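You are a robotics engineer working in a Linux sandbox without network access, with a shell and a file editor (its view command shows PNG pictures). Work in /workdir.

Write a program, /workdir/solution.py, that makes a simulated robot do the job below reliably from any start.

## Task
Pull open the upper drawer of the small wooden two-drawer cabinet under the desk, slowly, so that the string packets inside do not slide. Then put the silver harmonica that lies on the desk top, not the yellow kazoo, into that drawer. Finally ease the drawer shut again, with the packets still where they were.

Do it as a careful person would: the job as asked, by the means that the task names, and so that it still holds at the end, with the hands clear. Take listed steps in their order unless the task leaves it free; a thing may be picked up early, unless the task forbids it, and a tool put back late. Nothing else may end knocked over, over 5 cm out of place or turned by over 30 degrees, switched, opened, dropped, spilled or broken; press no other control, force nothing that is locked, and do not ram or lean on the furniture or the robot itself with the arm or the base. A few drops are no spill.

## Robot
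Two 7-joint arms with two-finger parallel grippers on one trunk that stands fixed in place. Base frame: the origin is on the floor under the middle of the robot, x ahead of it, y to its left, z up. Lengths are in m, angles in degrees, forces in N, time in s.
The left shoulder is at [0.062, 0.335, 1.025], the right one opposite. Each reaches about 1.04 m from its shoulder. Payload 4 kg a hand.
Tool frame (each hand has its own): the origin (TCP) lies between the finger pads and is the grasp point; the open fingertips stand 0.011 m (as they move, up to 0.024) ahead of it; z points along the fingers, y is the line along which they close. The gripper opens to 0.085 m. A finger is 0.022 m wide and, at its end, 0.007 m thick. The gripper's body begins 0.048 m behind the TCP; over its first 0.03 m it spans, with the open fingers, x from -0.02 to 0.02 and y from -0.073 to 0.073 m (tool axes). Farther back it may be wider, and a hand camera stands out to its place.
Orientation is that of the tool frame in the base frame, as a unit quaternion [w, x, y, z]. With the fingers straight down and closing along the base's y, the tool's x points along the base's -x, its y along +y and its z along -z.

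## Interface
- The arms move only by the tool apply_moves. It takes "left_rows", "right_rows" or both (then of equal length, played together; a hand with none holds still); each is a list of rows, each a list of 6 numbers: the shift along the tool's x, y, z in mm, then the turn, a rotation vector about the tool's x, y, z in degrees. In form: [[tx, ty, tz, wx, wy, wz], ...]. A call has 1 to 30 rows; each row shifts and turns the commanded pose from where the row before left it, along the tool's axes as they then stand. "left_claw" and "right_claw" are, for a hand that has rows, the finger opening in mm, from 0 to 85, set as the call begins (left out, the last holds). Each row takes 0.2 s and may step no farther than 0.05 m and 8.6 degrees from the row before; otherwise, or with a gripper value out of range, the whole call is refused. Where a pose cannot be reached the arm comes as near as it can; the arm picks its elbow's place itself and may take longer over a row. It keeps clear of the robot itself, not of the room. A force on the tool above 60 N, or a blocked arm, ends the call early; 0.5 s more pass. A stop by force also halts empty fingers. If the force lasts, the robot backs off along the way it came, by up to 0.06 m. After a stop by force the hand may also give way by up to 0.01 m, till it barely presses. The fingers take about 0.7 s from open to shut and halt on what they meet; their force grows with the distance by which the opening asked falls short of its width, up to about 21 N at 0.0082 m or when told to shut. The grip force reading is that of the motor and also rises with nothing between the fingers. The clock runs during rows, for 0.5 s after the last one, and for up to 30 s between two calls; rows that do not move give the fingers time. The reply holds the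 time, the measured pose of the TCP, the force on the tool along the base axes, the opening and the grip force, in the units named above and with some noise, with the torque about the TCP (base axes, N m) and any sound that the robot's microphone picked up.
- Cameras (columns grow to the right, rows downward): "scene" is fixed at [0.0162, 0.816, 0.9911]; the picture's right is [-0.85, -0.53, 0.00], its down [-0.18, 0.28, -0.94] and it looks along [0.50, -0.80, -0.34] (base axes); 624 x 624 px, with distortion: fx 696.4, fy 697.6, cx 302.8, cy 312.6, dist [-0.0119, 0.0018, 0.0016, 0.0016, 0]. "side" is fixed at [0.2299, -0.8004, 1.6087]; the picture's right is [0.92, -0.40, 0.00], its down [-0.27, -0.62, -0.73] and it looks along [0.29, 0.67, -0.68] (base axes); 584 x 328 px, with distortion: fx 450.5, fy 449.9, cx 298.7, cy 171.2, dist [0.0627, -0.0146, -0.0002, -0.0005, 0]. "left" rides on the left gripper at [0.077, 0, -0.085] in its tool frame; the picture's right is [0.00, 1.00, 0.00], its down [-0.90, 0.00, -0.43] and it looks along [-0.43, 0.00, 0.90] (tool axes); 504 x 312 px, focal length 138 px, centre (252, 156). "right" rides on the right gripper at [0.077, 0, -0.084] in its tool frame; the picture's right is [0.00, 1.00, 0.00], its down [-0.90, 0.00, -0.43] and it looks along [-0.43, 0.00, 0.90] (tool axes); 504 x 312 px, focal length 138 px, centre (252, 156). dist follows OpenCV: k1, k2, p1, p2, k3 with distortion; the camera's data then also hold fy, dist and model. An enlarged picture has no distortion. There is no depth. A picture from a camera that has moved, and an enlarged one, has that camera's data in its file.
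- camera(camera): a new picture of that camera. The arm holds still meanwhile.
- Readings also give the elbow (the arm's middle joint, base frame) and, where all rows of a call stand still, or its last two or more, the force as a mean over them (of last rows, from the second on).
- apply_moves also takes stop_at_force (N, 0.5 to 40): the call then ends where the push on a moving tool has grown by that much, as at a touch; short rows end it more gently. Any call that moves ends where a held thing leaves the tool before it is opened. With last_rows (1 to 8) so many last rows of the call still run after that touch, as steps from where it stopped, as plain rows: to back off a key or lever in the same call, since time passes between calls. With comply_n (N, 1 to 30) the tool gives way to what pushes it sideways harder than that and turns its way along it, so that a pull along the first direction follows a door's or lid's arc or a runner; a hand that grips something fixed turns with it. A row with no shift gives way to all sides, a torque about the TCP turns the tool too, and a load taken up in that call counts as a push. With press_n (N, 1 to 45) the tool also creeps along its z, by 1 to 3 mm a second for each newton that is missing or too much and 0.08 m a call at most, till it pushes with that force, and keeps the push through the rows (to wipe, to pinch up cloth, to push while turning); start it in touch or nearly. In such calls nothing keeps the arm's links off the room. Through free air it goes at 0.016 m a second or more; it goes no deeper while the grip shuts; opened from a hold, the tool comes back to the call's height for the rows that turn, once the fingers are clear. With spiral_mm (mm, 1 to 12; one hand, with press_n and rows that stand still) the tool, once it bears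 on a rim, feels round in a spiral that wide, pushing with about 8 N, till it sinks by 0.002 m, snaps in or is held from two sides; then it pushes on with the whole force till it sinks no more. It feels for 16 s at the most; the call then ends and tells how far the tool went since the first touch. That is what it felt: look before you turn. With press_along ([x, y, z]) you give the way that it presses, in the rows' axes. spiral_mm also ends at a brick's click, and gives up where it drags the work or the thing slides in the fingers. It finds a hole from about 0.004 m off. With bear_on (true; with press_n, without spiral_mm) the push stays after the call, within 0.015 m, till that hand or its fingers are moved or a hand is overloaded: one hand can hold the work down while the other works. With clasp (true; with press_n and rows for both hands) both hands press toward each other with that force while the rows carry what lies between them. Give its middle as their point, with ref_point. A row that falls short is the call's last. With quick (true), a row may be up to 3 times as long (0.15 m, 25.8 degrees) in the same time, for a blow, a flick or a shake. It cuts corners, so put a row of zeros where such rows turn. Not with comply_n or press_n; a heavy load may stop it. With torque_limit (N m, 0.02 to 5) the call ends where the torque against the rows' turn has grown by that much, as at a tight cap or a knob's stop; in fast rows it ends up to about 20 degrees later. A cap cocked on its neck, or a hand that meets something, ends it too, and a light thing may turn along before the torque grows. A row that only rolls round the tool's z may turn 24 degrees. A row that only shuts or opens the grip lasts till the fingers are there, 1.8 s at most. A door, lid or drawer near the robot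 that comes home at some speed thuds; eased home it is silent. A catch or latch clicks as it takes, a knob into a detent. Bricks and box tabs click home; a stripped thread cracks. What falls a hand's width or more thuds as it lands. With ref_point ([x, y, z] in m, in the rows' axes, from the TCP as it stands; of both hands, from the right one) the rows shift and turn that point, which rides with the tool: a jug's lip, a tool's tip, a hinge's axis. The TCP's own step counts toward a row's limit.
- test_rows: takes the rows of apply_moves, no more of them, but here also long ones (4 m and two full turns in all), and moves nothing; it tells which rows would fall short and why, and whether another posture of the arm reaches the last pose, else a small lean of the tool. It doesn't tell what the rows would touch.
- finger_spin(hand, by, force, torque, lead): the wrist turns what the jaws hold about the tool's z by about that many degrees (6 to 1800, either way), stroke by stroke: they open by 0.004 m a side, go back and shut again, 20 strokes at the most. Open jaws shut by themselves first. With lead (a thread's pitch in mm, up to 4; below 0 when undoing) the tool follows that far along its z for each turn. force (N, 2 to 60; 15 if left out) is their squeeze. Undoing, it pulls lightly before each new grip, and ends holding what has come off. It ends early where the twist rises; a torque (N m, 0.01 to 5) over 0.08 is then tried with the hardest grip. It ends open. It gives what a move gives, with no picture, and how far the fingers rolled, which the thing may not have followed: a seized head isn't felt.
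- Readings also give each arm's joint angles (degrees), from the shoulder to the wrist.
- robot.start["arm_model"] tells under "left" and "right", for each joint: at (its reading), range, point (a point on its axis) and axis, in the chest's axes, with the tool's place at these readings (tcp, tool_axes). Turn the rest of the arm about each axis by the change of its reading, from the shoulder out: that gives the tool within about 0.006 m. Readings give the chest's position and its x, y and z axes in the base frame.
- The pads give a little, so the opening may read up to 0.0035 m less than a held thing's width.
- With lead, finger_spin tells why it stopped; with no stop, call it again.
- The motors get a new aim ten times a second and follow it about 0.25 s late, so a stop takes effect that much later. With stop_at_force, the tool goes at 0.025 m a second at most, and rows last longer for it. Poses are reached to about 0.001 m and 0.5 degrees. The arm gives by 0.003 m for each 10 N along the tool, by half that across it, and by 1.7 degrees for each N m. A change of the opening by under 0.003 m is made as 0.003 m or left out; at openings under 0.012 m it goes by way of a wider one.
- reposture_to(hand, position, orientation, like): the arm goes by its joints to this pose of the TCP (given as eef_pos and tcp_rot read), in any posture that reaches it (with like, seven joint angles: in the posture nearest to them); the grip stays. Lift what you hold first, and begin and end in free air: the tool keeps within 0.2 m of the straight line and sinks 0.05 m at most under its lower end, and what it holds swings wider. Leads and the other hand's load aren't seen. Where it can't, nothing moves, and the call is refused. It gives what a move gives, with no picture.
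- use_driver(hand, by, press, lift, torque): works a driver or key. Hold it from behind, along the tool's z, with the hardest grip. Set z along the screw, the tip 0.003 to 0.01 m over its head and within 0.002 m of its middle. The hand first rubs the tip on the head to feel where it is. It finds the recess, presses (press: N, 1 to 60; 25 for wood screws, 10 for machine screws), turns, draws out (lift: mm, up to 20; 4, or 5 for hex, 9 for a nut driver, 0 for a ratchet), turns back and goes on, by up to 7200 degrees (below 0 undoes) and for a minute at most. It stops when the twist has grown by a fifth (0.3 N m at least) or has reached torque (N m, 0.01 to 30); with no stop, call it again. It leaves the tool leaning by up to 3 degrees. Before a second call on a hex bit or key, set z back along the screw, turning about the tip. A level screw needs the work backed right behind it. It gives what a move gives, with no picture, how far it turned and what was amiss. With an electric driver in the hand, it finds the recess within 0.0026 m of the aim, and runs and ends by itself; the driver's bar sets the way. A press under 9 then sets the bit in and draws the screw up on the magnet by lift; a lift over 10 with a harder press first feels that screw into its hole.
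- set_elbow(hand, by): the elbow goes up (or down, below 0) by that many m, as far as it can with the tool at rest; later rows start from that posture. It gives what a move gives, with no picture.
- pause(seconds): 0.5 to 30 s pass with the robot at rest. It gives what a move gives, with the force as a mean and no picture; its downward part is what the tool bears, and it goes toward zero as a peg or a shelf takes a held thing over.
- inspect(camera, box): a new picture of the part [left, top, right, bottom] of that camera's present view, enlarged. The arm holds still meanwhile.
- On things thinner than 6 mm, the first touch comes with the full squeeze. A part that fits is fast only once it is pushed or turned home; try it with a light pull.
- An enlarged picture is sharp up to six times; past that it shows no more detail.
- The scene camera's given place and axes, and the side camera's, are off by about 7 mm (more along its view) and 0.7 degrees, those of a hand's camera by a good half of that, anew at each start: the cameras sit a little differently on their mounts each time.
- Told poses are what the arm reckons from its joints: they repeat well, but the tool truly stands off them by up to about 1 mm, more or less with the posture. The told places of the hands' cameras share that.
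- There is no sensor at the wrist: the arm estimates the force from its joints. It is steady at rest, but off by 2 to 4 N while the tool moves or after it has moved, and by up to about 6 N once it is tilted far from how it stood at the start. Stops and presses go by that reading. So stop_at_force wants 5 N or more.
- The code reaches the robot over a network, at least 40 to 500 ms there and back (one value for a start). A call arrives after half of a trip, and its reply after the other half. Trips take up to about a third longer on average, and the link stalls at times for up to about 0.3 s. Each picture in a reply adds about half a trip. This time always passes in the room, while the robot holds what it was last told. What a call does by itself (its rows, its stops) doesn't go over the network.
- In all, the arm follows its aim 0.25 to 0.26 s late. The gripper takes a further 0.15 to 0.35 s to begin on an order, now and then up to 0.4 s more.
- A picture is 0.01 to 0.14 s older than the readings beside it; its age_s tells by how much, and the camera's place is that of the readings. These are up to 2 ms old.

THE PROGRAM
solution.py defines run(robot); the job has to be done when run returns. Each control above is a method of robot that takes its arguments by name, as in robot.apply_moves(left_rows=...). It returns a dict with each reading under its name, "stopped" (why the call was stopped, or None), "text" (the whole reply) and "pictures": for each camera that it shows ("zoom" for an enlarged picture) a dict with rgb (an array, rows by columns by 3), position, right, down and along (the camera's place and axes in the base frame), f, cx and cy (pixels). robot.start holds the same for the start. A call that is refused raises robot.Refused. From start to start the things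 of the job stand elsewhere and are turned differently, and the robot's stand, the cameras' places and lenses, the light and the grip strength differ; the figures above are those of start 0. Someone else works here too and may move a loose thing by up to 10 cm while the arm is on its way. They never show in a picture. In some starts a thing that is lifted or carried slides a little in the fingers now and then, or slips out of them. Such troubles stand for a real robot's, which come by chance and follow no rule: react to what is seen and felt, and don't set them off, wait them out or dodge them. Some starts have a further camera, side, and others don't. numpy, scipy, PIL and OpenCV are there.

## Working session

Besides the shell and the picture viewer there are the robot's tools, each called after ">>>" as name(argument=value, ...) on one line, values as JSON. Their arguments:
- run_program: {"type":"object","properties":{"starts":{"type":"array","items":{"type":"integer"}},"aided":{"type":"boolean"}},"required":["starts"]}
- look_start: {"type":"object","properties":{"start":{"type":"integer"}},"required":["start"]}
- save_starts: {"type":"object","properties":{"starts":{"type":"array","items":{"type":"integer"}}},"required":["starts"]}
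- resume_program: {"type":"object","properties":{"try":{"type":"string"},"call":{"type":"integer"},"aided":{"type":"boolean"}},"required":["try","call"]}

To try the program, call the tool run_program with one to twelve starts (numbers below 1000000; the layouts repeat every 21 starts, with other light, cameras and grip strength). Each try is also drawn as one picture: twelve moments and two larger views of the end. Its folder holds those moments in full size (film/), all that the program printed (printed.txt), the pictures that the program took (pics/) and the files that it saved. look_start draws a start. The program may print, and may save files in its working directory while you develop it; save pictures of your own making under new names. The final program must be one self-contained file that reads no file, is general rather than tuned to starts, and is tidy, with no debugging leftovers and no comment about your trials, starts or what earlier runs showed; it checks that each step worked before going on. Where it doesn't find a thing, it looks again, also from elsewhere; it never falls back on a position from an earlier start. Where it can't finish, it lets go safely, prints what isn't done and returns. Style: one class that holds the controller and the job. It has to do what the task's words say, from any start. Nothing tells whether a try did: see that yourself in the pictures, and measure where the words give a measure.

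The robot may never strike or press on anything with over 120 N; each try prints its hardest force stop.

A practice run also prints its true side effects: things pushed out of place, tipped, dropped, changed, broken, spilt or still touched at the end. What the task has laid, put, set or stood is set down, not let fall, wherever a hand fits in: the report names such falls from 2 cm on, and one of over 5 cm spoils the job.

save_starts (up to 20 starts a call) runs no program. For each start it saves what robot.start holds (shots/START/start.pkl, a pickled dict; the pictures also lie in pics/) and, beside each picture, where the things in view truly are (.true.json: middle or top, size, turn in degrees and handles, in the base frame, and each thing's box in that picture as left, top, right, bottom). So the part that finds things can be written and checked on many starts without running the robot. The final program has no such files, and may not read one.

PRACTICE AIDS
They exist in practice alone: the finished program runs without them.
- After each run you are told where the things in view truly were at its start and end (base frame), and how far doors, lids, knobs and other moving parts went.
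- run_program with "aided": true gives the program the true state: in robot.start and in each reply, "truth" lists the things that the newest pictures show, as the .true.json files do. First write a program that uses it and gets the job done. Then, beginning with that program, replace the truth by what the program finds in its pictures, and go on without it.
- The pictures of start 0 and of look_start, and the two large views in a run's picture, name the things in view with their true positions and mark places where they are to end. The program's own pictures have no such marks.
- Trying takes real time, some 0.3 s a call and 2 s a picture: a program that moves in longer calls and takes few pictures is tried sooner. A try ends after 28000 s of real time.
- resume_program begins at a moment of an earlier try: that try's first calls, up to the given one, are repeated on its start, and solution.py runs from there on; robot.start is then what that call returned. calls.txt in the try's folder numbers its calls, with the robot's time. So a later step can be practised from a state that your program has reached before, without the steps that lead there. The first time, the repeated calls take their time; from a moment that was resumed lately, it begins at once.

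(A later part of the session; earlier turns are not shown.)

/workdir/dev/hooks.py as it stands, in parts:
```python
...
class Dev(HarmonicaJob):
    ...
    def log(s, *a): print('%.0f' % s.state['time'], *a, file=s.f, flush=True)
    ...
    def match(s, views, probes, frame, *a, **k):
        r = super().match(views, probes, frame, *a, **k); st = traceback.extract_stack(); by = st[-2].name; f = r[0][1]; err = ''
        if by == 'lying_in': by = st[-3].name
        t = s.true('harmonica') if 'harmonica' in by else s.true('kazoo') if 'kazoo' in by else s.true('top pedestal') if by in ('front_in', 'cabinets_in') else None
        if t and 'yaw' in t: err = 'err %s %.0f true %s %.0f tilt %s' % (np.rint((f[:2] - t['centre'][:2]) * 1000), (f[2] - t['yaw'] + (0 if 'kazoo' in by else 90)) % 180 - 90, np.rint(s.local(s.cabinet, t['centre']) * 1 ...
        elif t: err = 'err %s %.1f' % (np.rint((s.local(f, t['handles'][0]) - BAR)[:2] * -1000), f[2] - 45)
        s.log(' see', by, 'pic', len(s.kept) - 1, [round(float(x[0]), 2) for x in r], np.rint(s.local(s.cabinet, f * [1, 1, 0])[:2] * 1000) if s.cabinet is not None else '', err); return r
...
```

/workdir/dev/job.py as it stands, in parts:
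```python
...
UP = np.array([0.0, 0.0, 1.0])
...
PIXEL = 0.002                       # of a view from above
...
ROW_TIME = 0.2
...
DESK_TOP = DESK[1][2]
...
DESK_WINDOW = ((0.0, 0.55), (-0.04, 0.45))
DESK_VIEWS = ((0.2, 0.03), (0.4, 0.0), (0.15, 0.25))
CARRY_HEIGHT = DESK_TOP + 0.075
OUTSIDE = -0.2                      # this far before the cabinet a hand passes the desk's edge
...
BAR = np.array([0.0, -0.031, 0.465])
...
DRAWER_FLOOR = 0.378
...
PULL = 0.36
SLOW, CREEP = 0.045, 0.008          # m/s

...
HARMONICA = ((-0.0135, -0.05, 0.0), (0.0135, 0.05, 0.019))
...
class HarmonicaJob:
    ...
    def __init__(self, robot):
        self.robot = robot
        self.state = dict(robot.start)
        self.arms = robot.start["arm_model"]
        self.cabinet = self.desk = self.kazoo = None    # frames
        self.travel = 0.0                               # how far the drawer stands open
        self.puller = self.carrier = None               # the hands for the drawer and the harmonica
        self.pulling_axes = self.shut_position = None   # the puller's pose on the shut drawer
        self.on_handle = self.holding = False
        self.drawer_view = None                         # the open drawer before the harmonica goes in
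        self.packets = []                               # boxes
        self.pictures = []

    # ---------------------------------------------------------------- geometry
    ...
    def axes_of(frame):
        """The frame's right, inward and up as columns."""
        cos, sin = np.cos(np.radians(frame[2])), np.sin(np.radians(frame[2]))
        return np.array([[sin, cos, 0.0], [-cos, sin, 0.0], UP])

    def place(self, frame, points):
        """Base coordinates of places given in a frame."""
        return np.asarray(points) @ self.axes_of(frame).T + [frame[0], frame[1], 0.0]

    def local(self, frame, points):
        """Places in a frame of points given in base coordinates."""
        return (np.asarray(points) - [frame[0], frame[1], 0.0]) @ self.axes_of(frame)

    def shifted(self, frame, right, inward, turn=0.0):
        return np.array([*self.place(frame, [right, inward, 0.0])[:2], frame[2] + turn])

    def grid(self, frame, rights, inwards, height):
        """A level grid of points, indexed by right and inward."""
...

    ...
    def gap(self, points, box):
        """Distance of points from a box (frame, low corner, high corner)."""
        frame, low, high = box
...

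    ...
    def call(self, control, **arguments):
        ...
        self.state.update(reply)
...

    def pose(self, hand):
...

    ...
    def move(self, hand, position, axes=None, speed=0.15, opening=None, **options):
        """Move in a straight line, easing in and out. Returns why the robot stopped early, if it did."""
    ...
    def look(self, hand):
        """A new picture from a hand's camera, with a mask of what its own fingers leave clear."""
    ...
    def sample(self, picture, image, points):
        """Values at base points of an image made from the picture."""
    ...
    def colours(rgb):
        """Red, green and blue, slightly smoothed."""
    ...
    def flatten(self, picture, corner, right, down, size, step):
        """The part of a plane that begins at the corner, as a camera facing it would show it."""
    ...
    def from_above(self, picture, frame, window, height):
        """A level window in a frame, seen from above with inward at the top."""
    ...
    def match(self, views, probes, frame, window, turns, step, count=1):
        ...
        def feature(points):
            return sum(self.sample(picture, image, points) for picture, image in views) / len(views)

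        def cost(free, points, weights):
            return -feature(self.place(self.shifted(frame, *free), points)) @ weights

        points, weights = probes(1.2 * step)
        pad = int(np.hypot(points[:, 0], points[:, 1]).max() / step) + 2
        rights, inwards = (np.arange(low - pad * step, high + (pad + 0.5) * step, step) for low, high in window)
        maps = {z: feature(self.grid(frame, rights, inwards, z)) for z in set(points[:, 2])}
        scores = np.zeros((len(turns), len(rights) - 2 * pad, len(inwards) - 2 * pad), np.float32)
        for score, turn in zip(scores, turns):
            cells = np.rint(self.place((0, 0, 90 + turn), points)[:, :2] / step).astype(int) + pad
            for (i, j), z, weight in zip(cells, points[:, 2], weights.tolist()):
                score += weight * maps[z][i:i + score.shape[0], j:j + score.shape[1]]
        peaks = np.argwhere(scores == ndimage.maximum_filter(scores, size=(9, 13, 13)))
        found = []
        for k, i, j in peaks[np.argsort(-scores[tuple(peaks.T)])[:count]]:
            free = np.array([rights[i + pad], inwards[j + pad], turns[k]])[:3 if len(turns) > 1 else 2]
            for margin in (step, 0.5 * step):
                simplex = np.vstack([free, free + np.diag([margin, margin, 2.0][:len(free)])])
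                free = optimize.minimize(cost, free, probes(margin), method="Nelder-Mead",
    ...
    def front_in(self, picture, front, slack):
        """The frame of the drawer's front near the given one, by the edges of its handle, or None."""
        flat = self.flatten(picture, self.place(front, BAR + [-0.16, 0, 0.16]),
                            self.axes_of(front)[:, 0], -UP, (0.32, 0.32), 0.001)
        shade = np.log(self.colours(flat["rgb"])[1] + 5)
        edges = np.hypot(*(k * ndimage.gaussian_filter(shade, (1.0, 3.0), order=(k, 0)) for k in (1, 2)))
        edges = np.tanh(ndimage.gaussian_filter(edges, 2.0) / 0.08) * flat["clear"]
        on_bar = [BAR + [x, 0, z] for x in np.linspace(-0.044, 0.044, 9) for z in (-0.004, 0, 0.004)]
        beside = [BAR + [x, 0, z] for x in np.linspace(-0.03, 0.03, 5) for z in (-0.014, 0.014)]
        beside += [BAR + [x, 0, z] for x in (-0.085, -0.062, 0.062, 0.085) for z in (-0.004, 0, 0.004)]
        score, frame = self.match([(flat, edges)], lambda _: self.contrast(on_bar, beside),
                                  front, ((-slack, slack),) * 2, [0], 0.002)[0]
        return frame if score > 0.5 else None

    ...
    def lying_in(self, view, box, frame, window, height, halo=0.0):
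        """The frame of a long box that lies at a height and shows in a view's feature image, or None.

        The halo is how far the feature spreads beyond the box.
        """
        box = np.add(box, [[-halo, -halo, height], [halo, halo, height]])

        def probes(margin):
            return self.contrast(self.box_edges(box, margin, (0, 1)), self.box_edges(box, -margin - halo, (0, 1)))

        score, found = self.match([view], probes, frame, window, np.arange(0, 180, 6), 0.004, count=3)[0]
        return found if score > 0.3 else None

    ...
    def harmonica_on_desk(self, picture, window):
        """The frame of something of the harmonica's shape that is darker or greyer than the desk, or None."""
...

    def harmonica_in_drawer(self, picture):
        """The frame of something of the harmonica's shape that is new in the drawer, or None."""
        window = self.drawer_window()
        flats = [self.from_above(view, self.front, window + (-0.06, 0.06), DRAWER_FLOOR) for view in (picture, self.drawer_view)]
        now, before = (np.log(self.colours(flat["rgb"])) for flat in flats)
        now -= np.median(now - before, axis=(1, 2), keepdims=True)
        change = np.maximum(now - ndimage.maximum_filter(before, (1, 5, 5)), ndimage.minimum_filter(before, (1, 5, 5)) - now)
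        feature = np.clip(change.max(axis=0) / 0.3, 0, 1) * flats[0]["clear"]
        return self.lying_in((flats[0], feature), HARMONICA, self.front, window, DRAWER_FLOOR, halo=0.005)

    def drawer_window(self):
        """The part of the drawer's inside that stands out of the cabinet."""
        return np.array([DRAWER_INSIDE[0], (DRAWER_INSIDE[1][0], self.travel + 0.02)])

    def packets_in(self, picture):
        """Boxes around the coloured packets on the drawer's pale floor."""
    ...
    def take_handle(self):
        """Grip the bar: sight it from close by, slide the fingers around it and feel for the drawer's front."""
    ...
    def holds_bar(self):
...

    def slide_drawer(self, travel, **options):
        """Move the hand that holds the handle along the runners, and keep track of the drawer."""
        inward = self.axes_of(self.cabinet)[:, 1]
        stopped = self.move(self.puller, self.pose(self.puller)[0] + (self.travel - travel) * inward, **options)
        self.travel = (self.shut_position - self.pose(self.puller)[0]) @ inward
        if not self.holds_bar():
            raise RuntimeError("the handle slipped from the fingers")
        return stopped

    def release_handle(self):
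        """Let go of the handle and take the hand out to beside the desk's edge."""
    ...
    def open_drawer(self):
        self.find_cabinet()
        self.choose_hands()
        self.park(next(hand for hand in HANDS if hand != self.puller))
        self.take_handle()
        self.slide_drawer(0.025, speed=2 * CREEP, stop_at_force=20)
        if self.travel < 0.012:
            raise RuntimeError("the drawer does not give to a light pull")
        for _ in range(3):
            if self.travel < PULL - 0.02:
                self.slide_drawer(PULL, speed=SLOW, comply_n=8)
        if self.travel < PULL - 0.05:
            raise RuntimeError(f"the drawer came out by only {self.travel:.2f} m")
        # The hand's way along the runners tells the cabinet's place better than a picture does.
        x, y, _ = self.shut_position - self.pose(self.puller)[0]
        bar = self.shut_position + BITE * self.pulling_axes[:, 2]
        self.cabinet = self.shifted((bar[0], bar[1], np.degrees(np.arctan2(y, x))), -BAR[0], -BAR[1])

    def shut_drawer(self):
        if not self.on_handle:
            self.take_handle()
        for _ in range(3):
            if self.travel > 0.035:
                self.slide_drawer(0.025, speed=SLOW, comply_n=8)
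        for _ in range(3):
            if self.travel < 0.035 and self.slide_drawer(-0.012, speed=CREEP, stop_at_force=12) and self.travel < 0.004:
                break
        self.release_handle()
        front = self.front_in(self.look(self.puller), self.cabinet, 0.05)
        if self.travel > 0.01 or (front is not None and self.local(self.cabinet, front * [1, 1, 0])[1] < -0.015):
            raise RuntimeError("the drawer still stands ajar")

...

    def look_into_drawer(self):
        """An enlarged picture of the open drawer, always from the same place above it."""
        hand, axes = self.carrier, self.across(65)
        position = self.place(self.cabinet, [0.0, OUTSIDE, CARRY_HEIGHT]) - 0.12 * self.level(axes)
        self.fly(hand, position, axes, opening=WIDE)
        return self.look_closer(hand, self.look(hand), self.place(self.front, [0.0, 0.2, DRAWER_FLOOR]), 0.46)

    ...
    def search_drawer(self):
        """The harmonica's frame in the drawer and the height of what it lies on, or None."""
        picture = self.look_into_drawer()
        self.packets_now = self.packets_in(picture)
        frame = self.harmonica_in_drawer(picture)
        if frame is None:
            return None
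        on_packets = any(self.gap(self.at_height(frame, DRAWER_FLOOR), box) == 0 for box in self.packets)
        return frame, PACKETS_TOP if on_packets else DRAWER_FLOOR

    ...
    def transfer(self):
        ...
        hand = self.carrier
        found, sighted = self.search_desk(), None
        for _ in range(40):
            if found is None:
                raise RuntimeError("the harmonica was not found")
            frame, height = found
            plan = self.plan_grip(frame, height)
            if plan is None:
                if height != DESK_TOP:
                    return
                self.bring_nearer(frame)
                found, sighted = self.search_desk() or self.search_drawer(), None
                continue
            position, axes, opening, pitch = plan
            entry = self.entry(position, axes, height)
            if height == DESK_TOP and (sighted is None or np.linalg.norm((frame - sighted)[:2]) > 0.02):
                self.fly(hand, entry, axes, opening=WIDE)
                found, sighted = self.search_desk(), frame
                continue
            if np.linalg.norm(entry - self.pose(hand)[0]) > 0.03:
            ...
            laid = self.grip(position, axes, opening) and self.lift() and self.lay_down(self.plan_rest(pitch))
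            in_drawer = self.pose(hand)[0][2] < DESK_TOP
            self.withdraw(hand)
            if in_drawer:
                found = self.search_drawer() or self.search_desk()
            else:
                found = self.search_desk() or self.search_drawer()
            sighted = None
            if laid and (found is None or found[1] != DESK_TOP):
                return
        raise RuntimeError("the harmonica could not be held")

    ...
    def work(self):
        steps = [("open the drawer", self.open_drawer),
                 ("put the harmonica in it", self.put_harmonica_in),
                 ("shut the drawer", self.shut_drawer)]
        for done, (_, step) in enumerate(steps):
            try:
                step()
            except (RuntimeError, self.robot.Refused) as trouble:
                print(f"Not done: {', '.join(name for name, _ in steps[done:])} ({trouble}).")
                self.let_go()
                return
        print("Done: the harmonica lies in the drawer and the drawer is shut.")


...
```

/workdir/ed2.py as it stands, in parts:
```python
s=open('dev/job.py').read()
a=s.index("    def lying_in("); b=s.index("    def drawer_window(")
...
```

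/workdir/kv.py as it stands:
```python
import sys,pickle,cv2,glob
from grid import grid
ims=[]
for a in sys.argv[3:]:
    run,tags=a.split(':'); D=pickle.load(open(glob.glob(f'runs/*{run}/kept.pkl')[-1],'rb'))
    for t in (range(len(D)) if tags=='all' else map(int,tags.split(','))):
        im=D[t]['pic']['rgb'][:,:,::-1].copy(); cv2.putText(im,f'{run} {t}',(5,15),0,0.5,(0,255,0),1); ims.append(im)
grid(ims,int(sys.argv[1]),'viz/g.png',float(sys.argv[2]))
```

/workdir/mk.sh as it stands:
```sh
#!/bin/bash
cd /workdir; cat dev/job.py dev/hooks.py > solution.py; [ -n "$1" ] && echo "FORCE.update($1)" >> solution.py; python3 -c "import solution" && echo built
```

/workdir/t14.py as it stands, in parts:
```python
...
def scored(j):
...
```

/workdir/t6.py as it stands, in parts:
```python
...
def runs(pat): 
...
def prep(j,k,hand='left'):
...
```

>>> resume_program(try="013_start9", call=59)

```text
start 9: the program ran to its end; ended at 195 s after 20 calls; force stops 0; side effects: pedestal top is still touched; picture: runs/014_start9/film.png
truly, at the start (base frame, m): top pedestal drawer middle [0.822, 0.286, 0.411], slid to 0.0 (shut 0.0, open 0.38); harmonica middle [0.863, 0.021, 0.709], turned 49.0 degrees
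truly, at the end (base frame, m): top pedestal drawer middle [0.822, 0.286, 0.411], slid to -0.0 (shut 0.0, open 0.38); harmonica middle [0.762, 0.182, 0.387], turned -74.0 degrees; drawer lock thumb turn middle [0.819, 0.03, 0.495], turned to -0.0 degrees (shut 0.0, open 90.0); bottom pedestal drawer middle [0.813, 0.277, 0.161], slid to 0.0 (shut 0.0, open 0.38); hard drive middle [0.937, 0.435, 0.561], turned -41.0 degrees; kazoo middle [0.986, -0.081, 0.711], turned -45.0 degrees
truly, parts that move: top pedestal drawer slides from 0 (shut) to 380 (open) mm: 0 at the start, 0 to 362.5 on the way, -0 at the end; drawer lock thumb turn turns from 0 (shut) to 90 (open) degrees: -0 at the start, -0 to -0 on the way, -0 at the end; bottom pedestal drawer slides from 0 (shut) to 380 (open) mm: 0 at the start, 0 to 0 on the way, 0 at the end
s 4.7 F-5.1  []
s 9.0 F-2.6  []
s 13.6 F-3.7  []
s 18.1 F-3.1  []
step 21.3 F-3.5  []
step 24.7 F-2.7  []
step 25.9 F-3.9  ['heard: thud']
step 26.0 F-12.3  []
step 26.0 F-17.0  []
step 26.0 F-24.3  []
out 26.0 F-1.0  []
v2 26.2 F0.1 stop []
out 17.7 F8.8  []
v4 26.3 F0.8 stop []
out 16.3 F6.5  []
v6 26.5 F2.1 stop []
out 16.3 F6.2  []
v10 26.5 F-3.7 stop ['heard: thud']
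out 16.0 F5.5  []
v20 26.7 F-1.7 stop ['heard: thud']
```

```bash
cd /workdir && cat > solution.py <<'E'
import numpy as np
from scipy.spatial.transform import Rotation
def run(robot):
    st=robot.start; w,x,y,z=st['right_tcp_rot']; R=Rotation.from_quat([x,y,z,w]).as_matrix(); inw=np.array([.7071,.7071,0]); d=R.T@inw; p0=np.array(st['right_eef_pos'])
    def mv(mm,n,**k):
        o=robot.apply_moves(right_rows=[[*(d*mm/n).tolist(),0,0,0]]*n,**k)
        return (np.array(o['right_eef_pos'])-p0)@inw*1e3-26,np.array(o['right_contact_force'])@inw,bool(o['stopped']),'thud' in o['text']
    at=0-26
    for v in (2,3,4,6):
        out=[]
        for rep in range(5):
            at=mv(-30-at,10)[0]; at=mv(-7-0.3*rep-at,10)[0]; n=min(30,int(13/v/.2)); r=mv(v*.2*n,n,stop_at_force=12); at=r[0]
            out.append('%.1f F%.0f%s%s'%(r[0],r[1],' stop'*r[2],' THUD'*r[3]))
        print(v,out)
    robot.apply_moves(right_rows=[[0]*6],right_claw=36)
E
```

```text
(no output)
```

>>> resume_program(try="013_start9", call=59)

```text
start 9: the program ran to its end; ended at 353 s after 61 calls; force stops 0; side effects: pedestal top is still touched; picture: runs/015_start9/film.png
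truly, at the start (base frame, m): top pedestal drawer middle [0.822, 0.286, 0.411], slid to 0.0 (shut 0.0, open 0.38); harmonica middle [0.863, 0.021, 0.709], turned 49.0 degrees
truly, at the end (base frame, m): top pedestal drawer middle [0.82, 0.284, 0.411], slid to 0.0029 (shut 0.0, open 0.38); harmonica middle [0.76, 0.18, 0.387], turned -74.0 degrees; string packet middle [0.752, 0.328, 0.393], turned -45.0 degrees; string packet middle [0.844, 0.237, 0.393], turned -43.0 degrees; string packet middle [0.844, 0.42, 0.393], turned -47.0 degrees; string packet middle [0.936, 0.329, 0.393], turned -47.0 degrees; drawer lock thumb turn middle [0.817, 0.028, 0.495], turned to -0.0 degrees (shut 0.0, open 90.0); string packet middle [0.936, 0.329, 0.387], turned -45.0 degrees; string packet middle [0.936, 0.329, 0.381], turned -45.0 degrees; string packet middle [0.844, 0.42, 0.387], turned -44.0 degrees; string packet middle [0.844, 0.42, 0.381], turned -42.0 degrees; bottom pedestal drawer middle [0.813, 0.277, 0.161], slid to 0.0 (shut 0.0, open 0.38); hard drive middle [0.937, 0.435, 0.561], turned -41.0 degrees
truly, parts that move: top pedestal drawer slides from 0 (shut) to 380 (open) mm: 0 at the start, 0 to 30.8 on the way, 2.9 at the end; drawer lock thumb turn turns from 0 (shut) to 90 (open) degrees: -0 at the start, -0 to -0 on the way, -0 at the end; bottom pedestal drawer slides from 0 (shut) to 380 (open) mm: 0 at the start, 0 to 0 on the way, 0 at the end
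2 ['0.4 F-1', '-0.0 F-2', '-0.9 F-1', '-0.2 F-3', '-0.8 F-3']
3 ['1.1 F-6', '1.6 F-3', '1.2 F-5', '-0.1 F-3', '0.8 F-4']
4 ['1.4 F-1', '0.6 F-4', '0.1 F-4', '1.3 F-0', '-0.1 F-4']
6 ['1.4 F-3', '1.3 F-3', '1.1 F-3', '1.4 F-4', '1.2 F-5']
```

```bash
cd /workdir && cat > solution.py <<'E'
import numpy as np
from scipy.spatial.transform import Rotation
def run(robot):
    st=robot.start; w,x,y,z=st['right_tcp_rot']; R=Rotation.from_quat([x,y,z,w]).as_matrix(); inw=np.array([.7071,.7071,0]); d=R.T@inw; p0=np.array(st['right_eef_pos'])
    def mv(mm,n,tag='',**k):
        o=robot.apply_moves(right_rows=[[*(d*mm/n).tolist(),0,0,0]]*n,**k); p=np.array(o['right_eef_pos'])-p0; at=p@inw*1e3-26
        if tag:
            t=[t for t in robot.camera(camera='right')['truth'] if 'top ped' in t['name']][0]['now']
            print(tag,'cmd %.1f at %.1f z %.1f true %.1f F'%(mm,at,p[2]*1e3,-t*1e3),np.round(o['right_contact_force']),'w %.1f'%(1e3*o['right_gripper_width']),bool(o['stopped']),'THUD'*('thud' in o['text']))
        return at
    at=mv(0,1,'start')
    for v in (2,3,4):
        at=mv(-30-at,10,'out'); at=mv(-7-at,10,'near'); at=mv(v*6,30,'v%d'%v,stop_at_force=12)
    mv(0,6,'open',right_claw=36)
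E
```

```text
(no output)
```

>>> resume_program(try="013_start9", call=59, aided=true)

```text
start 9: the program ran to its end; ended at 194 s after 22 calls; force stops 0; side effects: none; picture: runs/016_start9/film.png
truly, at the start (base frame, m): top pedestal drawer middle [0.822, 0.286, 0.411], slid to 0.0 (shut 0.0, open 0.38); harmonica middle [0.863, 0.021, 0.709], turned 49.0 degrees
truly, at the end (base frame, m): top pedestal drawer middle [0.822, 0.286, 0.411], slid to 0.0001 (shut 0.0, open 0.38); harmonica middle [0.762, 0.182, 0.387], turned -74.0 degrees; string packet middle [0.754, 0.33, 0.393], turned -45.0 degrees; string packet middle [0.846, 0.239, 0.393], turned -43.0 degrees; string packet middle [0.846, 0.422, 0.393], turned -47.0 degrees; string packet middle [0.938, 0.331, 0.393], turned -47.0 degrees; drawer lock thumb turn middle [0.819, 0.03, 0.495], turned to -0.0 degrees (shut 0.0, open 90.0); string packet middle [0.938, 0.331, 0.387], turned -45.0 degrees; string packet middle [0.938, 0.331, 0.381], turned -45.0 degrees; string packet middle [0.846, 0.422, 0.387], turned -44.0 degrees; string packet middle [0.846, 0.422, 0.381], turned -42.0 degrees; bottom pedestal drawer middle [0.813, 0.277, 0.161], slid to 0.0 (shut 0.0, open 0.38); hard drive middle [0.937, 0.435, 0.561], turned -41.0 degrees; kazoo middle [0.986, -0.081, 0.711], turned -45.0 degrees
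truly, parts that move: top pedestal drawer slides from 0 (shut) to 380 (open) mm: 0 at the start, 0 to 27.5 on the way, 0.1 at the end; drawer lock thumb turn turns from 0 (shut) to 90 (open) degrees: -0 at the start, -0 to -0 on the way, -0 at the end; bottom pedestal drawer slides from 0 (shut) to 380 (open) mm: 0 at the start, 0 to 0 on the way, 0 at the end
start cmd 0.0 at -26.0 z 0.0 true -26.1 F [-6. -2.  0.] w 9.5 False 
out cmd -4.0 at -26.0 z 0.0 true -26.0 F [-2.  3. -2.] w 9.5 False 
near cmd 19.0 at -10.8 z 0.1 true -10.8 F [-4. -0.  0.] w 9.5 False 
v2 cmd 12.0 at 0.2 z -0.2 true 0.0 F [-5. -1.  1.] w 9.5 False 
out cmd -30.2 at -25.8 z -0.3 true -25.9 F [ 4.  5. -2.] w 9.5 False 
near cmd 18.8 at -11.2 z -0.3 true -11.3 F [-3. -2.  1.] w 9.5 False 
v3 cmd 18.0 at 0.5 z -0.5 true -0.0 F [-2.  1. -1.] w 9.5 True 
out cmd -30.5 at -27.3 z -0.3 true -27.5 F [5. 5. 1.] w 9.5 False 
near cmd 20.3 at -11.4 z -0.4 true -11.9 F [-4. -2.  4.] w 9.5 False 
v4 cmd 24.0 at 0.6 z -0.6 true -0.1 F [0. 1. 0.] w 9.5 True 
open cmd 0.0 at 0.7 z -1.0 true -0.1 F [ 2.  0. -2.] w 36.0 False
```

```bash
cd /workdir && python3 kv.py 3 1.0 013_start9:0,4,5,19 013_start0:0 013_start7:0
```

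```text
(no output)
```

View /workdir/viz/g.png

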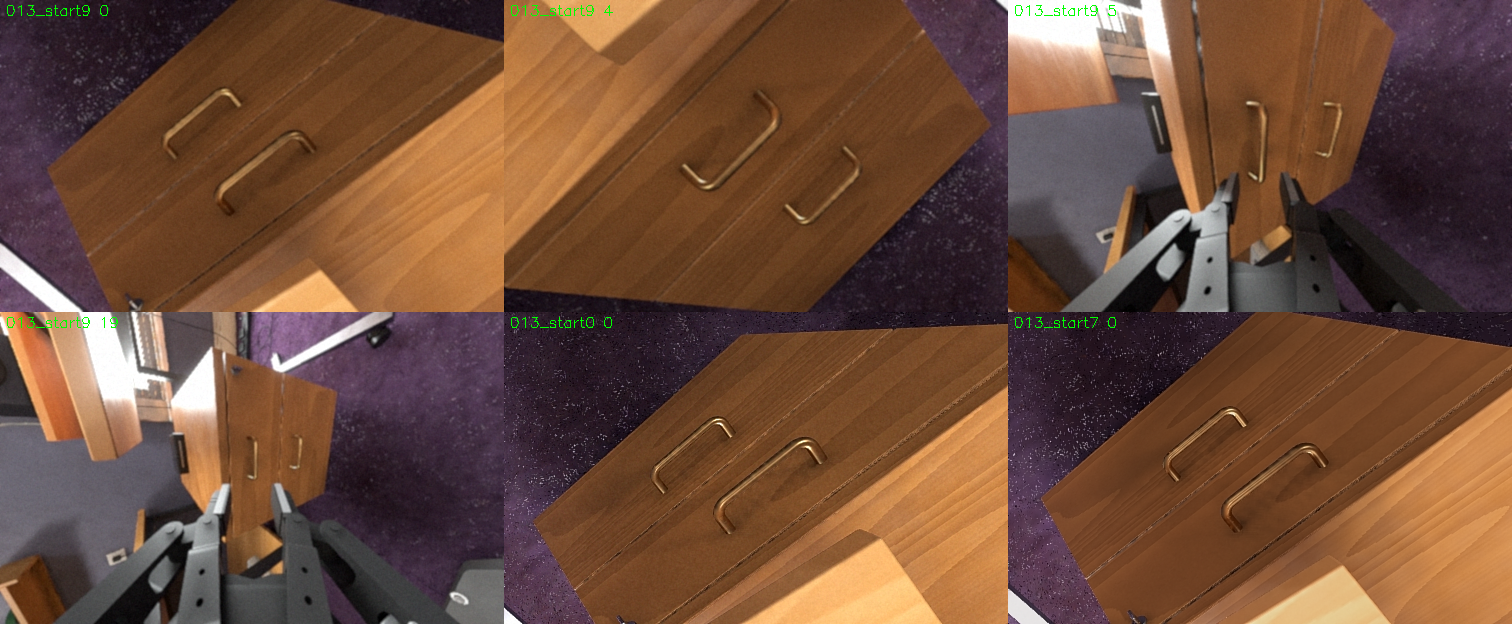

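```bash
cd /workdir && cat > t15.py <<'E'
from t14 import *
T=[];F=[];H=[];HF=[]
for s,j,K in runs('01[123]_*'):
    sc=scored(j); c=cab(s%21)
    for i,k in enumerate(K):
        if 'find_cabinet' in k['by'] and i==0 or 'take_handle' in k['by']:
            p=prep(j,k,'right'); j.front_in(p,c,.04 if i==0 else .025); T.append((sc[-1][0][0],s,i))
            for dx,dy in((.12,0),(-.12,0),(0,.07),(0,-.07)):
                j.front_in(p,j.shifted(c,dx,dy),.04 if i==0 else .025); F.append((round(sc[-1][0][0],2),s,i,dx,dy))
    desk=[k['desk'] for k in K if k['desk'] is not None]
    for i,k in enumerate(K):
        if desk and (('control' in k and ('search_desk' in k['by'] or 'bring_nearer' in k['by']) and k['control']=='camera') or ('control' not in k and i in(4,5))):
            p=prep(j,k); j.desk=desk[0]; j.harmonica_on_desk(p,DESK_WINDOW); h=[t for t in k['truth'] if 'harm' in t['name'] and t['centre'][2]>.6]
            d=lambda x: np.linalg.norm(x[1][:2]-h[0]['centre'][:2]) if h else 1
            if h: H.append((round(max([x[0] for x in sc[-1] if d(x)<.02],default=0),2),s,i))
            x=max([x for x in sc[-1] if d(x)>.09],key=lambda x:x[0],default=None)
            if x: HF.append((round(x[0],2),s,i,np.rint(j.local(j.desk,x[1]*[1,1,0])[:2]*1e3).tolist()))
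f=lambda L:[tuple(round(float(v),2) if np.isscalar(v) else v for v in x) for x in L]
print('handle true',f(sorted(T)[:5]),'\nfalse',f(sorted(F)[-6:]),'\nharm true',f(sorted(H)[:6]),'\nfalse',f(sorted(HF)[-6:]))
E
python3 t15.py
```

```text
handle true [(0.49, 9.0, 0.0), (0.5, 15.0, 0.0), (0.63, 2.0, 0.0), (0.67, 7.0, 0.0), (0.67, 7.0, 0.0)] 
false [(0.55, 20.0, 0.0, 0.0, -0.07), (0.55, 42.0, 0.0, 0.0, -0.07), (0.56, 9.0, 5.0, -0.12, 0.0), (0.56, 12.0, 0.0, 0.0, -0.07), (0.56, 53.0, 0.0, 0.0, -0.07), (0.6, 44.0, 1.0, -0.12, 0.0)] 
harm true [(0.43, 5.0, 4.0), (0.44, 3.0, 5.0), (0.44, 6.0, 9.0), (0.47, 5.0, 5.0), (0.48, 6.0, 7.0), (0.49, 4.0, 4.0)] 
false [(0.27, 12.0, 4.0, [313.0, 126.0]), (0.27, 16.0, 5.0, [314.0, 149.0]), (0.27, 17.0, 5.0, [411.0, 161.0]), (0.28, 5.0, 5.0, [322.0, 133.0]), (0.28, 6.0, 9.0, [307.0, 137.0]), (0.3, 39.0, 5.0, [396.0, 111.0])]
```

```bash
cd /workdir && cat > t16.py <<'E'
from t14 import *
F=[];ims=[]
for s,j,K in runs('01[123]_*'):
    sc=scored(j); c=cab(s%21); m=j.match; V=[]
    def mm(v,*a,**k): V.append(v[0]); return m(v,*a,**k)
    j.match=mm
    for i,k in enumerate(K):
        if 'find_cabinet' in k['by'] and i==0 or 'take_handle' in k['by']:
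            p=prep(j,k,'right')
            for dx,dy in((0,0),(.12,0),(-.12,0),(0,.07),(0,-.07)):
                j.front_in(p,j.shifted(c,dx,dy),.04 if i==0 else .025); r=sc[-1][0]; e=np.rint(j.local(c,r[1]*[1,1,0])[:2]*1e3)
                if (dx or dy) and r[0]>.4: F.append((round(float(r[0]),2),s,i,dx,dy,e.tolist()))
                if (s,i,dx,dy) in((9,0,0,0),(15,0,0,0),(44,1,-.12,0),(44,1,0,0),(20,0,0,-.07),(2,0,0,0)):
                    ims.append(np.vstack([V[-1][0]['rgb'][:,:,::-1],np.repeat(np.uint8(255*V[-1][1])[...,None],3,2)])); cv2.putText(ims[-1],str((s,i,dx,dy)),(5,15),0,0.5,(0,255,0),1)
print(len(F),sorted(F)[-14:]); grid(ims,7,'viz/g.png',0.7)
E
python3 t16.py
```

```text
37 [(0.51, 12, 0, 0, 0.07, [-6.0, 75.0]), (0.51, 27, 0, 0, -0.07, [41.0, -92.0]), (0.52, 16, 0, 0, -0.07, [1.0, -108.0]), (0.53, 4, 0, 0, -0.07, [27.0, -102.0]), (0.54, 10, 0, 0, -0.07, [12.0, -105.0]), (0.54, 13, 0, 0, -0.07, [10.0, -109.0]), (0.55, 1, 0, 0, -0.07, [9.0, -108.0]), (0.55, 14, 0, 0, -0.07, [-3.0, -106.0]), (0.55, 20, 0, 0, -0.07, [4.0, -101.0]), (0.55, 42, 0, 0, -0.07, [16.0, -86.0]), (0.56, 9, 5, -0.12, 0, [7.0, 2.0]), (0.56, 12, 0, 0, -0.07, [-6.0, -97.0]), (0.56, 53, 0, 0, -0.07, [21.0, -104.0]), (0.6, 44, 1, -0.12, 0, [3.0, 5.0])]
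```

View /workdir/viz/g.png

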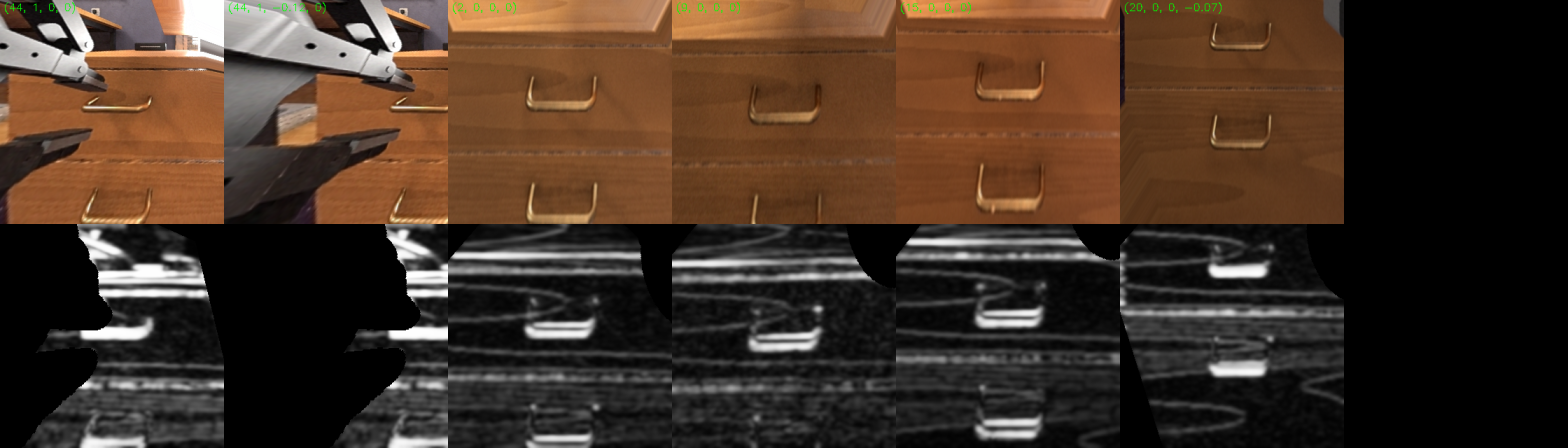

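```bash
cd /workdir && cat > ed3.py <<'E'
s=open('dev/job.py').read()
def rep(x,y):
    global s
    assert s.count(x)==1,(x,s.count(x)); s=s.replace(x,y)
rep('''        flat = self.flatten(picture, self.place(front, BAR + [-0.16, 0, 0.16]),
                            self.axes_of(front)[:, 0], -UP, (0.32, 0.32), 0.001)
''','''        bar, right = self.place(front, BAR), self.axes_of(front)[:, 0]
        down = np.cross(bar - picture["position"], right)
        down /= np.linalg.norm(down)
        flat = self.flatten(picture, bar - 0.16 * (right + down), right, down, (0.32, 0.32), 0.001)
''')
rep('''        on_bar = [BAR + [x, 0, z] for x in np.linspace(-0.044, 0.044, 9) for z in (-0.004, 0, 0.004)]
        beside = [BAR + [x, 0, z] for x in np.linspace(-0.03, 0.03, 5) for z in (-0.014, 0.014)]
        beside += [BAR + [x, 0, z] for x in (-0.085, -0.062, 0.062, 0.085) for z in (-0.004, 0, 0.004)]
''','''
        def patch(rights, downs):
            return [self.local(front, bar + x * right + y * down) for y in downs for x in rights]

        on_bar = patch(np.linspace(-0.044, 0.044, 9), (-0.004, 0, 0.004))
        beside = patch(np.linspace(-0.03, 0.03, 5), (-0.014, 0.014)) + patch((-0.085, -0.062, 0.062, 0.085), (-0.004, 0, 0.004))
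''')
rep('''    def shut_drawer(self):
        if not self.on_handle:
            self.take_handle()
        for _ in range(3):
            if self.travel > 0.035:
                self.slide_drawer(0.025, speed=SLOW, comply_n=8)
        for _ in range(3):
            if self.travel < 0.035 and self.slide_drawer(-0.012, speed=CREEP, stop_at_force=12) and self.travel < 0.004:
                break
        self.release_handle()
        front = self.front_in(self.look(self.puller), self.cabinet, 0.05)
        if self.travel > 0.01 or (front''','''    def ease_home(self):
        """Push the drawer on at an even creep till it meets its stop. Returns whether it did."""
        step = 1000 * CREEP * ROW_TIME * self.pose(self.puller)[1].T @ self.axes_of(self.cabinet)[:, 1]
        rows = [[*step.tolist(), 0.0, 0.0, 0.0]] * 30
        stopped = self.call("apply_moves", **{self.puller + "_rows": rows}, stop_at_force=12)["stopped"]
        self.track_drawer()
        return bool(stopped) and self.travel < 0.006

    def shut_drawer(self):
        if not self.on_handle:
            self.take_handle()
        for _ in range(3):
            if self.travel > 0.02:
                self.slide_drawer(0.011, speed=SLOW, comply_n=8)
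        home = self.travel < 0.02 and any(self.ease_home() for _ in range(3))
        self.release_handle()
        front = self.front_in(self.look(self.puller), self.cabinet, 0.05)
        if not home or (front''')
rep('''    def slide_drawer(self, travel, **options):
        """Move the hand that holds the handle along the runners, and keep track of the drawer."""
        inward = self.axes_of(self.cabinet)[:, 1]
        stopped = self.move(self.puller, self.pose(self.puller)[0] + (self.travel - travel) * inward, **options)
        self.travel = (self.shut_position - self.pose(self.puller)[0]) @ inward
        if not self.holds_bar():
            raise RuntimeError("the handle slipped from the fingers")
        return stopped
''','''    def track_drawer(self):
        """Tell from the hand on the handle how far the drawer stands open."""
        if not self.holds_bar():
            raise RuntimeError("the handle slipped from the fingers")
        self.travel = (self.shut_position - self.pose(self.puller)[0]) @ self.axes_of(self.cabinet)[:, 1]

    def slide_drawer(self, travel, **options):
        """Move the hand that holds the handle along the runners."""
        shift = (self.travel - travel) * self.axes_of(self.cabinet)[:, 1]
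        self.move(self.puller, self.pose(self.puller)[0] + shift, **options)
        self.track_drawer()
''')
rep("speed=2 * CREEP, stop_at_force=20","speed=0.016, stop_at_force=20")
rep("SLOW, CREEP = 0.045, 0.008 ","SLOW, CREEP = 0.045, 0.0038")
rep("maps = {z: feature(self.grid(frame, rights, inwards, z)) for z in set(points[:, 2])}","heights = points[:, 2].round(6)\n        maps = {z: feature(self.grid(frame, rights, inwards, z)) for z in set(heights)}")
rep("zip(cells, points[:, 2], weights.tolist())","zip(cells, heights, weights.tolist())")
open('dev/job.py','w').write(s)
E
python3 ed3.py; sed -i 's/T.append((sc\[-1\]\[0\]\[0\],s,i))/T.append((sc[-1][0][0],s,i,*np.rint(j.local(c,sc[-1][0][1]*[1,1,0])[:2]*1e3)))/' t15.py; echo "T=np.array(T)
for i in (0,1): q=T[(T[:,2]>0)==i]; print(np.percentile(q[:,[0,3,4]],(0,50,100),axis=0).round(2).tolist())" >> t15.py; python3 t15.py; python3 t16.py
```

```text
handle true [(0.73, 71.0, 0.0, 5.0, 1.0), (0.75, 9.0, 0.0, 1.0, -5.0), (0.76, 17.0, 0.0, 4.0, -4.0), (0.76, 3.0, 0.0, 3.0, -1.0), (0.77, 7.0, 0.0, -6.0, -2.0)] 
false [(0.61, 14.0, 1.0, -0.12, 0.0), (0.61, 15.0, 1.0, -0.12, 0.0), (0.61, 42.0, 1.0, -0.12, 0.0), (0.62, 6.0, 1.0, -0.12, 0.0), (0.62, 27.0, 1.0, -0.12, 0.0), (0.65, 71.0, 1.0, -0.12, 0.0)] 
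harm true [(0.43, 5.0, 4.0), (0.44, 3.0, 5.0), (0.44, 6.0, 9.0), (0.47, 5.0, 5.0), (0.48, 6.0, 7.0), (0.49, 4.0, 4.0)] 
false [(0.27, 12.0, 4.0, [313.0, 126.0]), (0.27, 16.0, 5.0, [314.0, 149.0]), (0.27, 17.0, 5.0, [411.0, 161.0]), (0.28, 5.0, 5.0, [322.0, 133.0]), (0.28, 6.0, 9.0, [307.0, 137.0]), (0.3, 39.0, 5.0, [396.0, 111.0])]
[[0.73, -6.0, -7.0], [0.8, 0.0, -1.0], [0.85, 8.0, 16.0]]
[[0.78, -7.0, -6.0], [0.84, -1.0, 3.0], [0.88, 4.0, 8.0]]
36 [(0.56, 7, 0, 0, -0.07, [15.0, -81.0]), (0.56, 9, 5, -0.12, 0, [4.0, 2.0]), (0.57, 0, 1, -0.12, 0, [10.0, 1.0]), (0.57, 2, 0, 0, -0.07, [6.0, -89.0]), (0.58, 15, 0, 0, -0.07, [5.0, -66.0]), (0.58, 30, 0, 0, -0.07, [-4.0, -82.0]), (0.59, 9, 0, 0, -0.07, [12.0, -90.0]), (0.61, 13, 1, -0.12, 0, [-1.0, 2.0]), (0.61, 14, 1, -0.12, 0, [-2.0, 2.0]), (0.61, 15, 1, -0.12, 0, [-4.0, 4.0]), (0.61, 42, 1, -0.12, 0, [-1.0, -2.0]), (0.62, 6, 1, -0.12, 0, [-5.0, 7.0]), (0.62, 27, 1, -0.12, 0, [6.0, 7.0]), (0.65, 71, 1, -0.12, 0, [-4.0, -1.0])]
```

```bash
cd /workdir && cat > ed4.py <<'E'
s=open('dev/job.py').read()
def rep(x,y):
    global s
    assert s.count(x)==1,(x,s.count(x)); s=s.replace(x,y)
a=s.index("    def harmonica_in_drawer("); b=s.index("    def drawer_window(")
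s=s[:a]+'''    def changes_in_drawer(self, picture):
        """A view from above of the drawer, and an image of what has changed since it was opened."""
        window = self.drawer_window() + (-0.06, 0.06)
        flats = [self.from_above(view, self.front, window, DRAWER_FLOOR) for view in (picture, self.drawer_view)]
        now, before = (np.log(self.colours(flat["rgb"])) for flat in flats)
        now -= np.median(now - before, axis=(1, 2), keepdims=True)
        change = np.maximum(now - ndimage.maximum_filter(before, (1, 5, 5)), ndimage.minimum_filter(before, (1, 5, 5)) - now)
        return flats[0], np.clip(change.max(axis=0) / 0.3, 0, 1) * flats[0]["clear"]

    def packets_shifted(self, changes, harmonica):
        """Whether more than a few square centimetres of the packets, away from the harmonica, have changed."""
        points = self.grid(self.front, *(np.arange(*span, PIXEL) for span in self.drawer_window()), DRAWER_FLOOR)
        on_packets = np.any([self.gap(points, box) < 0.01 for box in self.packets], axis=0)
        away = self.gap(points - DRAWER_FLOOR * UP, (harmonica, *HARMONICA)) > 0.03
        return ((self.sample(*changes, points) > 0.9) & on_packets & away).sum() * PIXEL ** 2 > 6e-4

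'''+s[b:]
rep('''        picture = self.look_into_drawer()
        self.packets_now = self.packets_in(picture)
        frame = self.harmonica_in_drawer(picture)
        if frame is None:
            return None
''','''        changes = self.changes_in_drawer(self.look_into_drawer())
        frame = self.lying_in(changes, HARMONICA, self.front, self.drawer_window(), DRAWER_FLOOR, halo=0.005)
        if frame is None:
            return None
        if self.packets_shifted(changes, frame):
            self.flaws.add("the packets have shifted")
''')
rep('''                if height != DESK_TOP:
                    return
''','''                if height != DESK_TOP:
                    self.flaws.add("the harmonica slipped into the drawer, where the fingers cannot set it down anew")
                    return
''')
rep('''            if laid and (found is None or found[1] != DESK_TOP):
                return
''','''            if laid and found is None:
                self.flaws.add("the harmonica was felt to rest in the drawer, but is not seen there")
            if laid and (found is None or found[1] != DESK_TOP):
                return
''')
rep('''        print("Done: the harmonica lies in the drawer and the drawer is shut.")
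''','''        print("The harmonica lies in the drawer and the drawer is shut.")
        for flaw in sorted(self.flaws):
            print(f"Not as asked: {flaw}.")
''')
rep('''        self.pictures = []
''','''        self.pictures = []                              # those that show the desk's corner
        self.flaws = set()
''')
rep("CARRY_HEIGHT = DESK_TOP + 0.075","CARRY_HEIGHT = DESK_TOP + 0.072")
rep("return found if score > 0.3 else None","return found if score > 0.35 else None")
open('dev/job.py','w').write(s)
E
python3 ed4.py; sed -i "s/if by == 'lying_in': by = st\[-3\].name/if by == 'lying_in': by = st[-3].name.replace('search_drawer', 'harmonica_in_drawer')/" dev/hooks.py; ./mk.sh; cat > t17.py <<'E'
from t6 import *
for s,j,K in runs(sys.argv[1]):
    D=[k for k in K if k['control']=='inspect' and 'look_into_drawer' in k['by']]
    j.drawer_view=prep(j,D[0]); j.packets=j.packets_in(j.drawer_view); b=prep(j,D[-1]); out=[]
    for shift in (0,0.006,0.01,0.02):
        ch=j.changes_in_drawer(dict(b,position=b['position']+shift*j.axes_of(j.cabinet)[:,1])); f=j.lying_in(ch,HARMONICA,j.front,j.drawer_window(),DRAWER_FLOOR,halo=.005)
        if f is None: out.append(None); continue
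        points=j.grid(j.front,*(np.arange(*span,PIXEL) for span in j.drawer_window()),DRAWER_FLOOR)
        on=np.any([j.gap(points,box)<.01 for box in j.packets],axis=0); away=j.gap(points-DRAWER_FLOOR*UP,(f,*HARMONICA))>.03
        out.append(round(float(((j.sample(*ch,points)>.9)&on&away).sum()*PIXEL**2*1e4),1))
    print(s,out,end='; ')
E
python3 t17.py '013_*'
```

```text
built
0 [0.0, 0.1, 84.6, 183.0]; 1 [0.2, 0.4, 100.1, 204.0]; 2 [0.0, 2.8, 76.8, 124.6]; 6 [0.0, 15.8, 117.1, 227.6]; 7 [0.0, 1.0, 118.3, 194.6]; 9 [0.0, 0.0, 88.7, 183.9]; 
```

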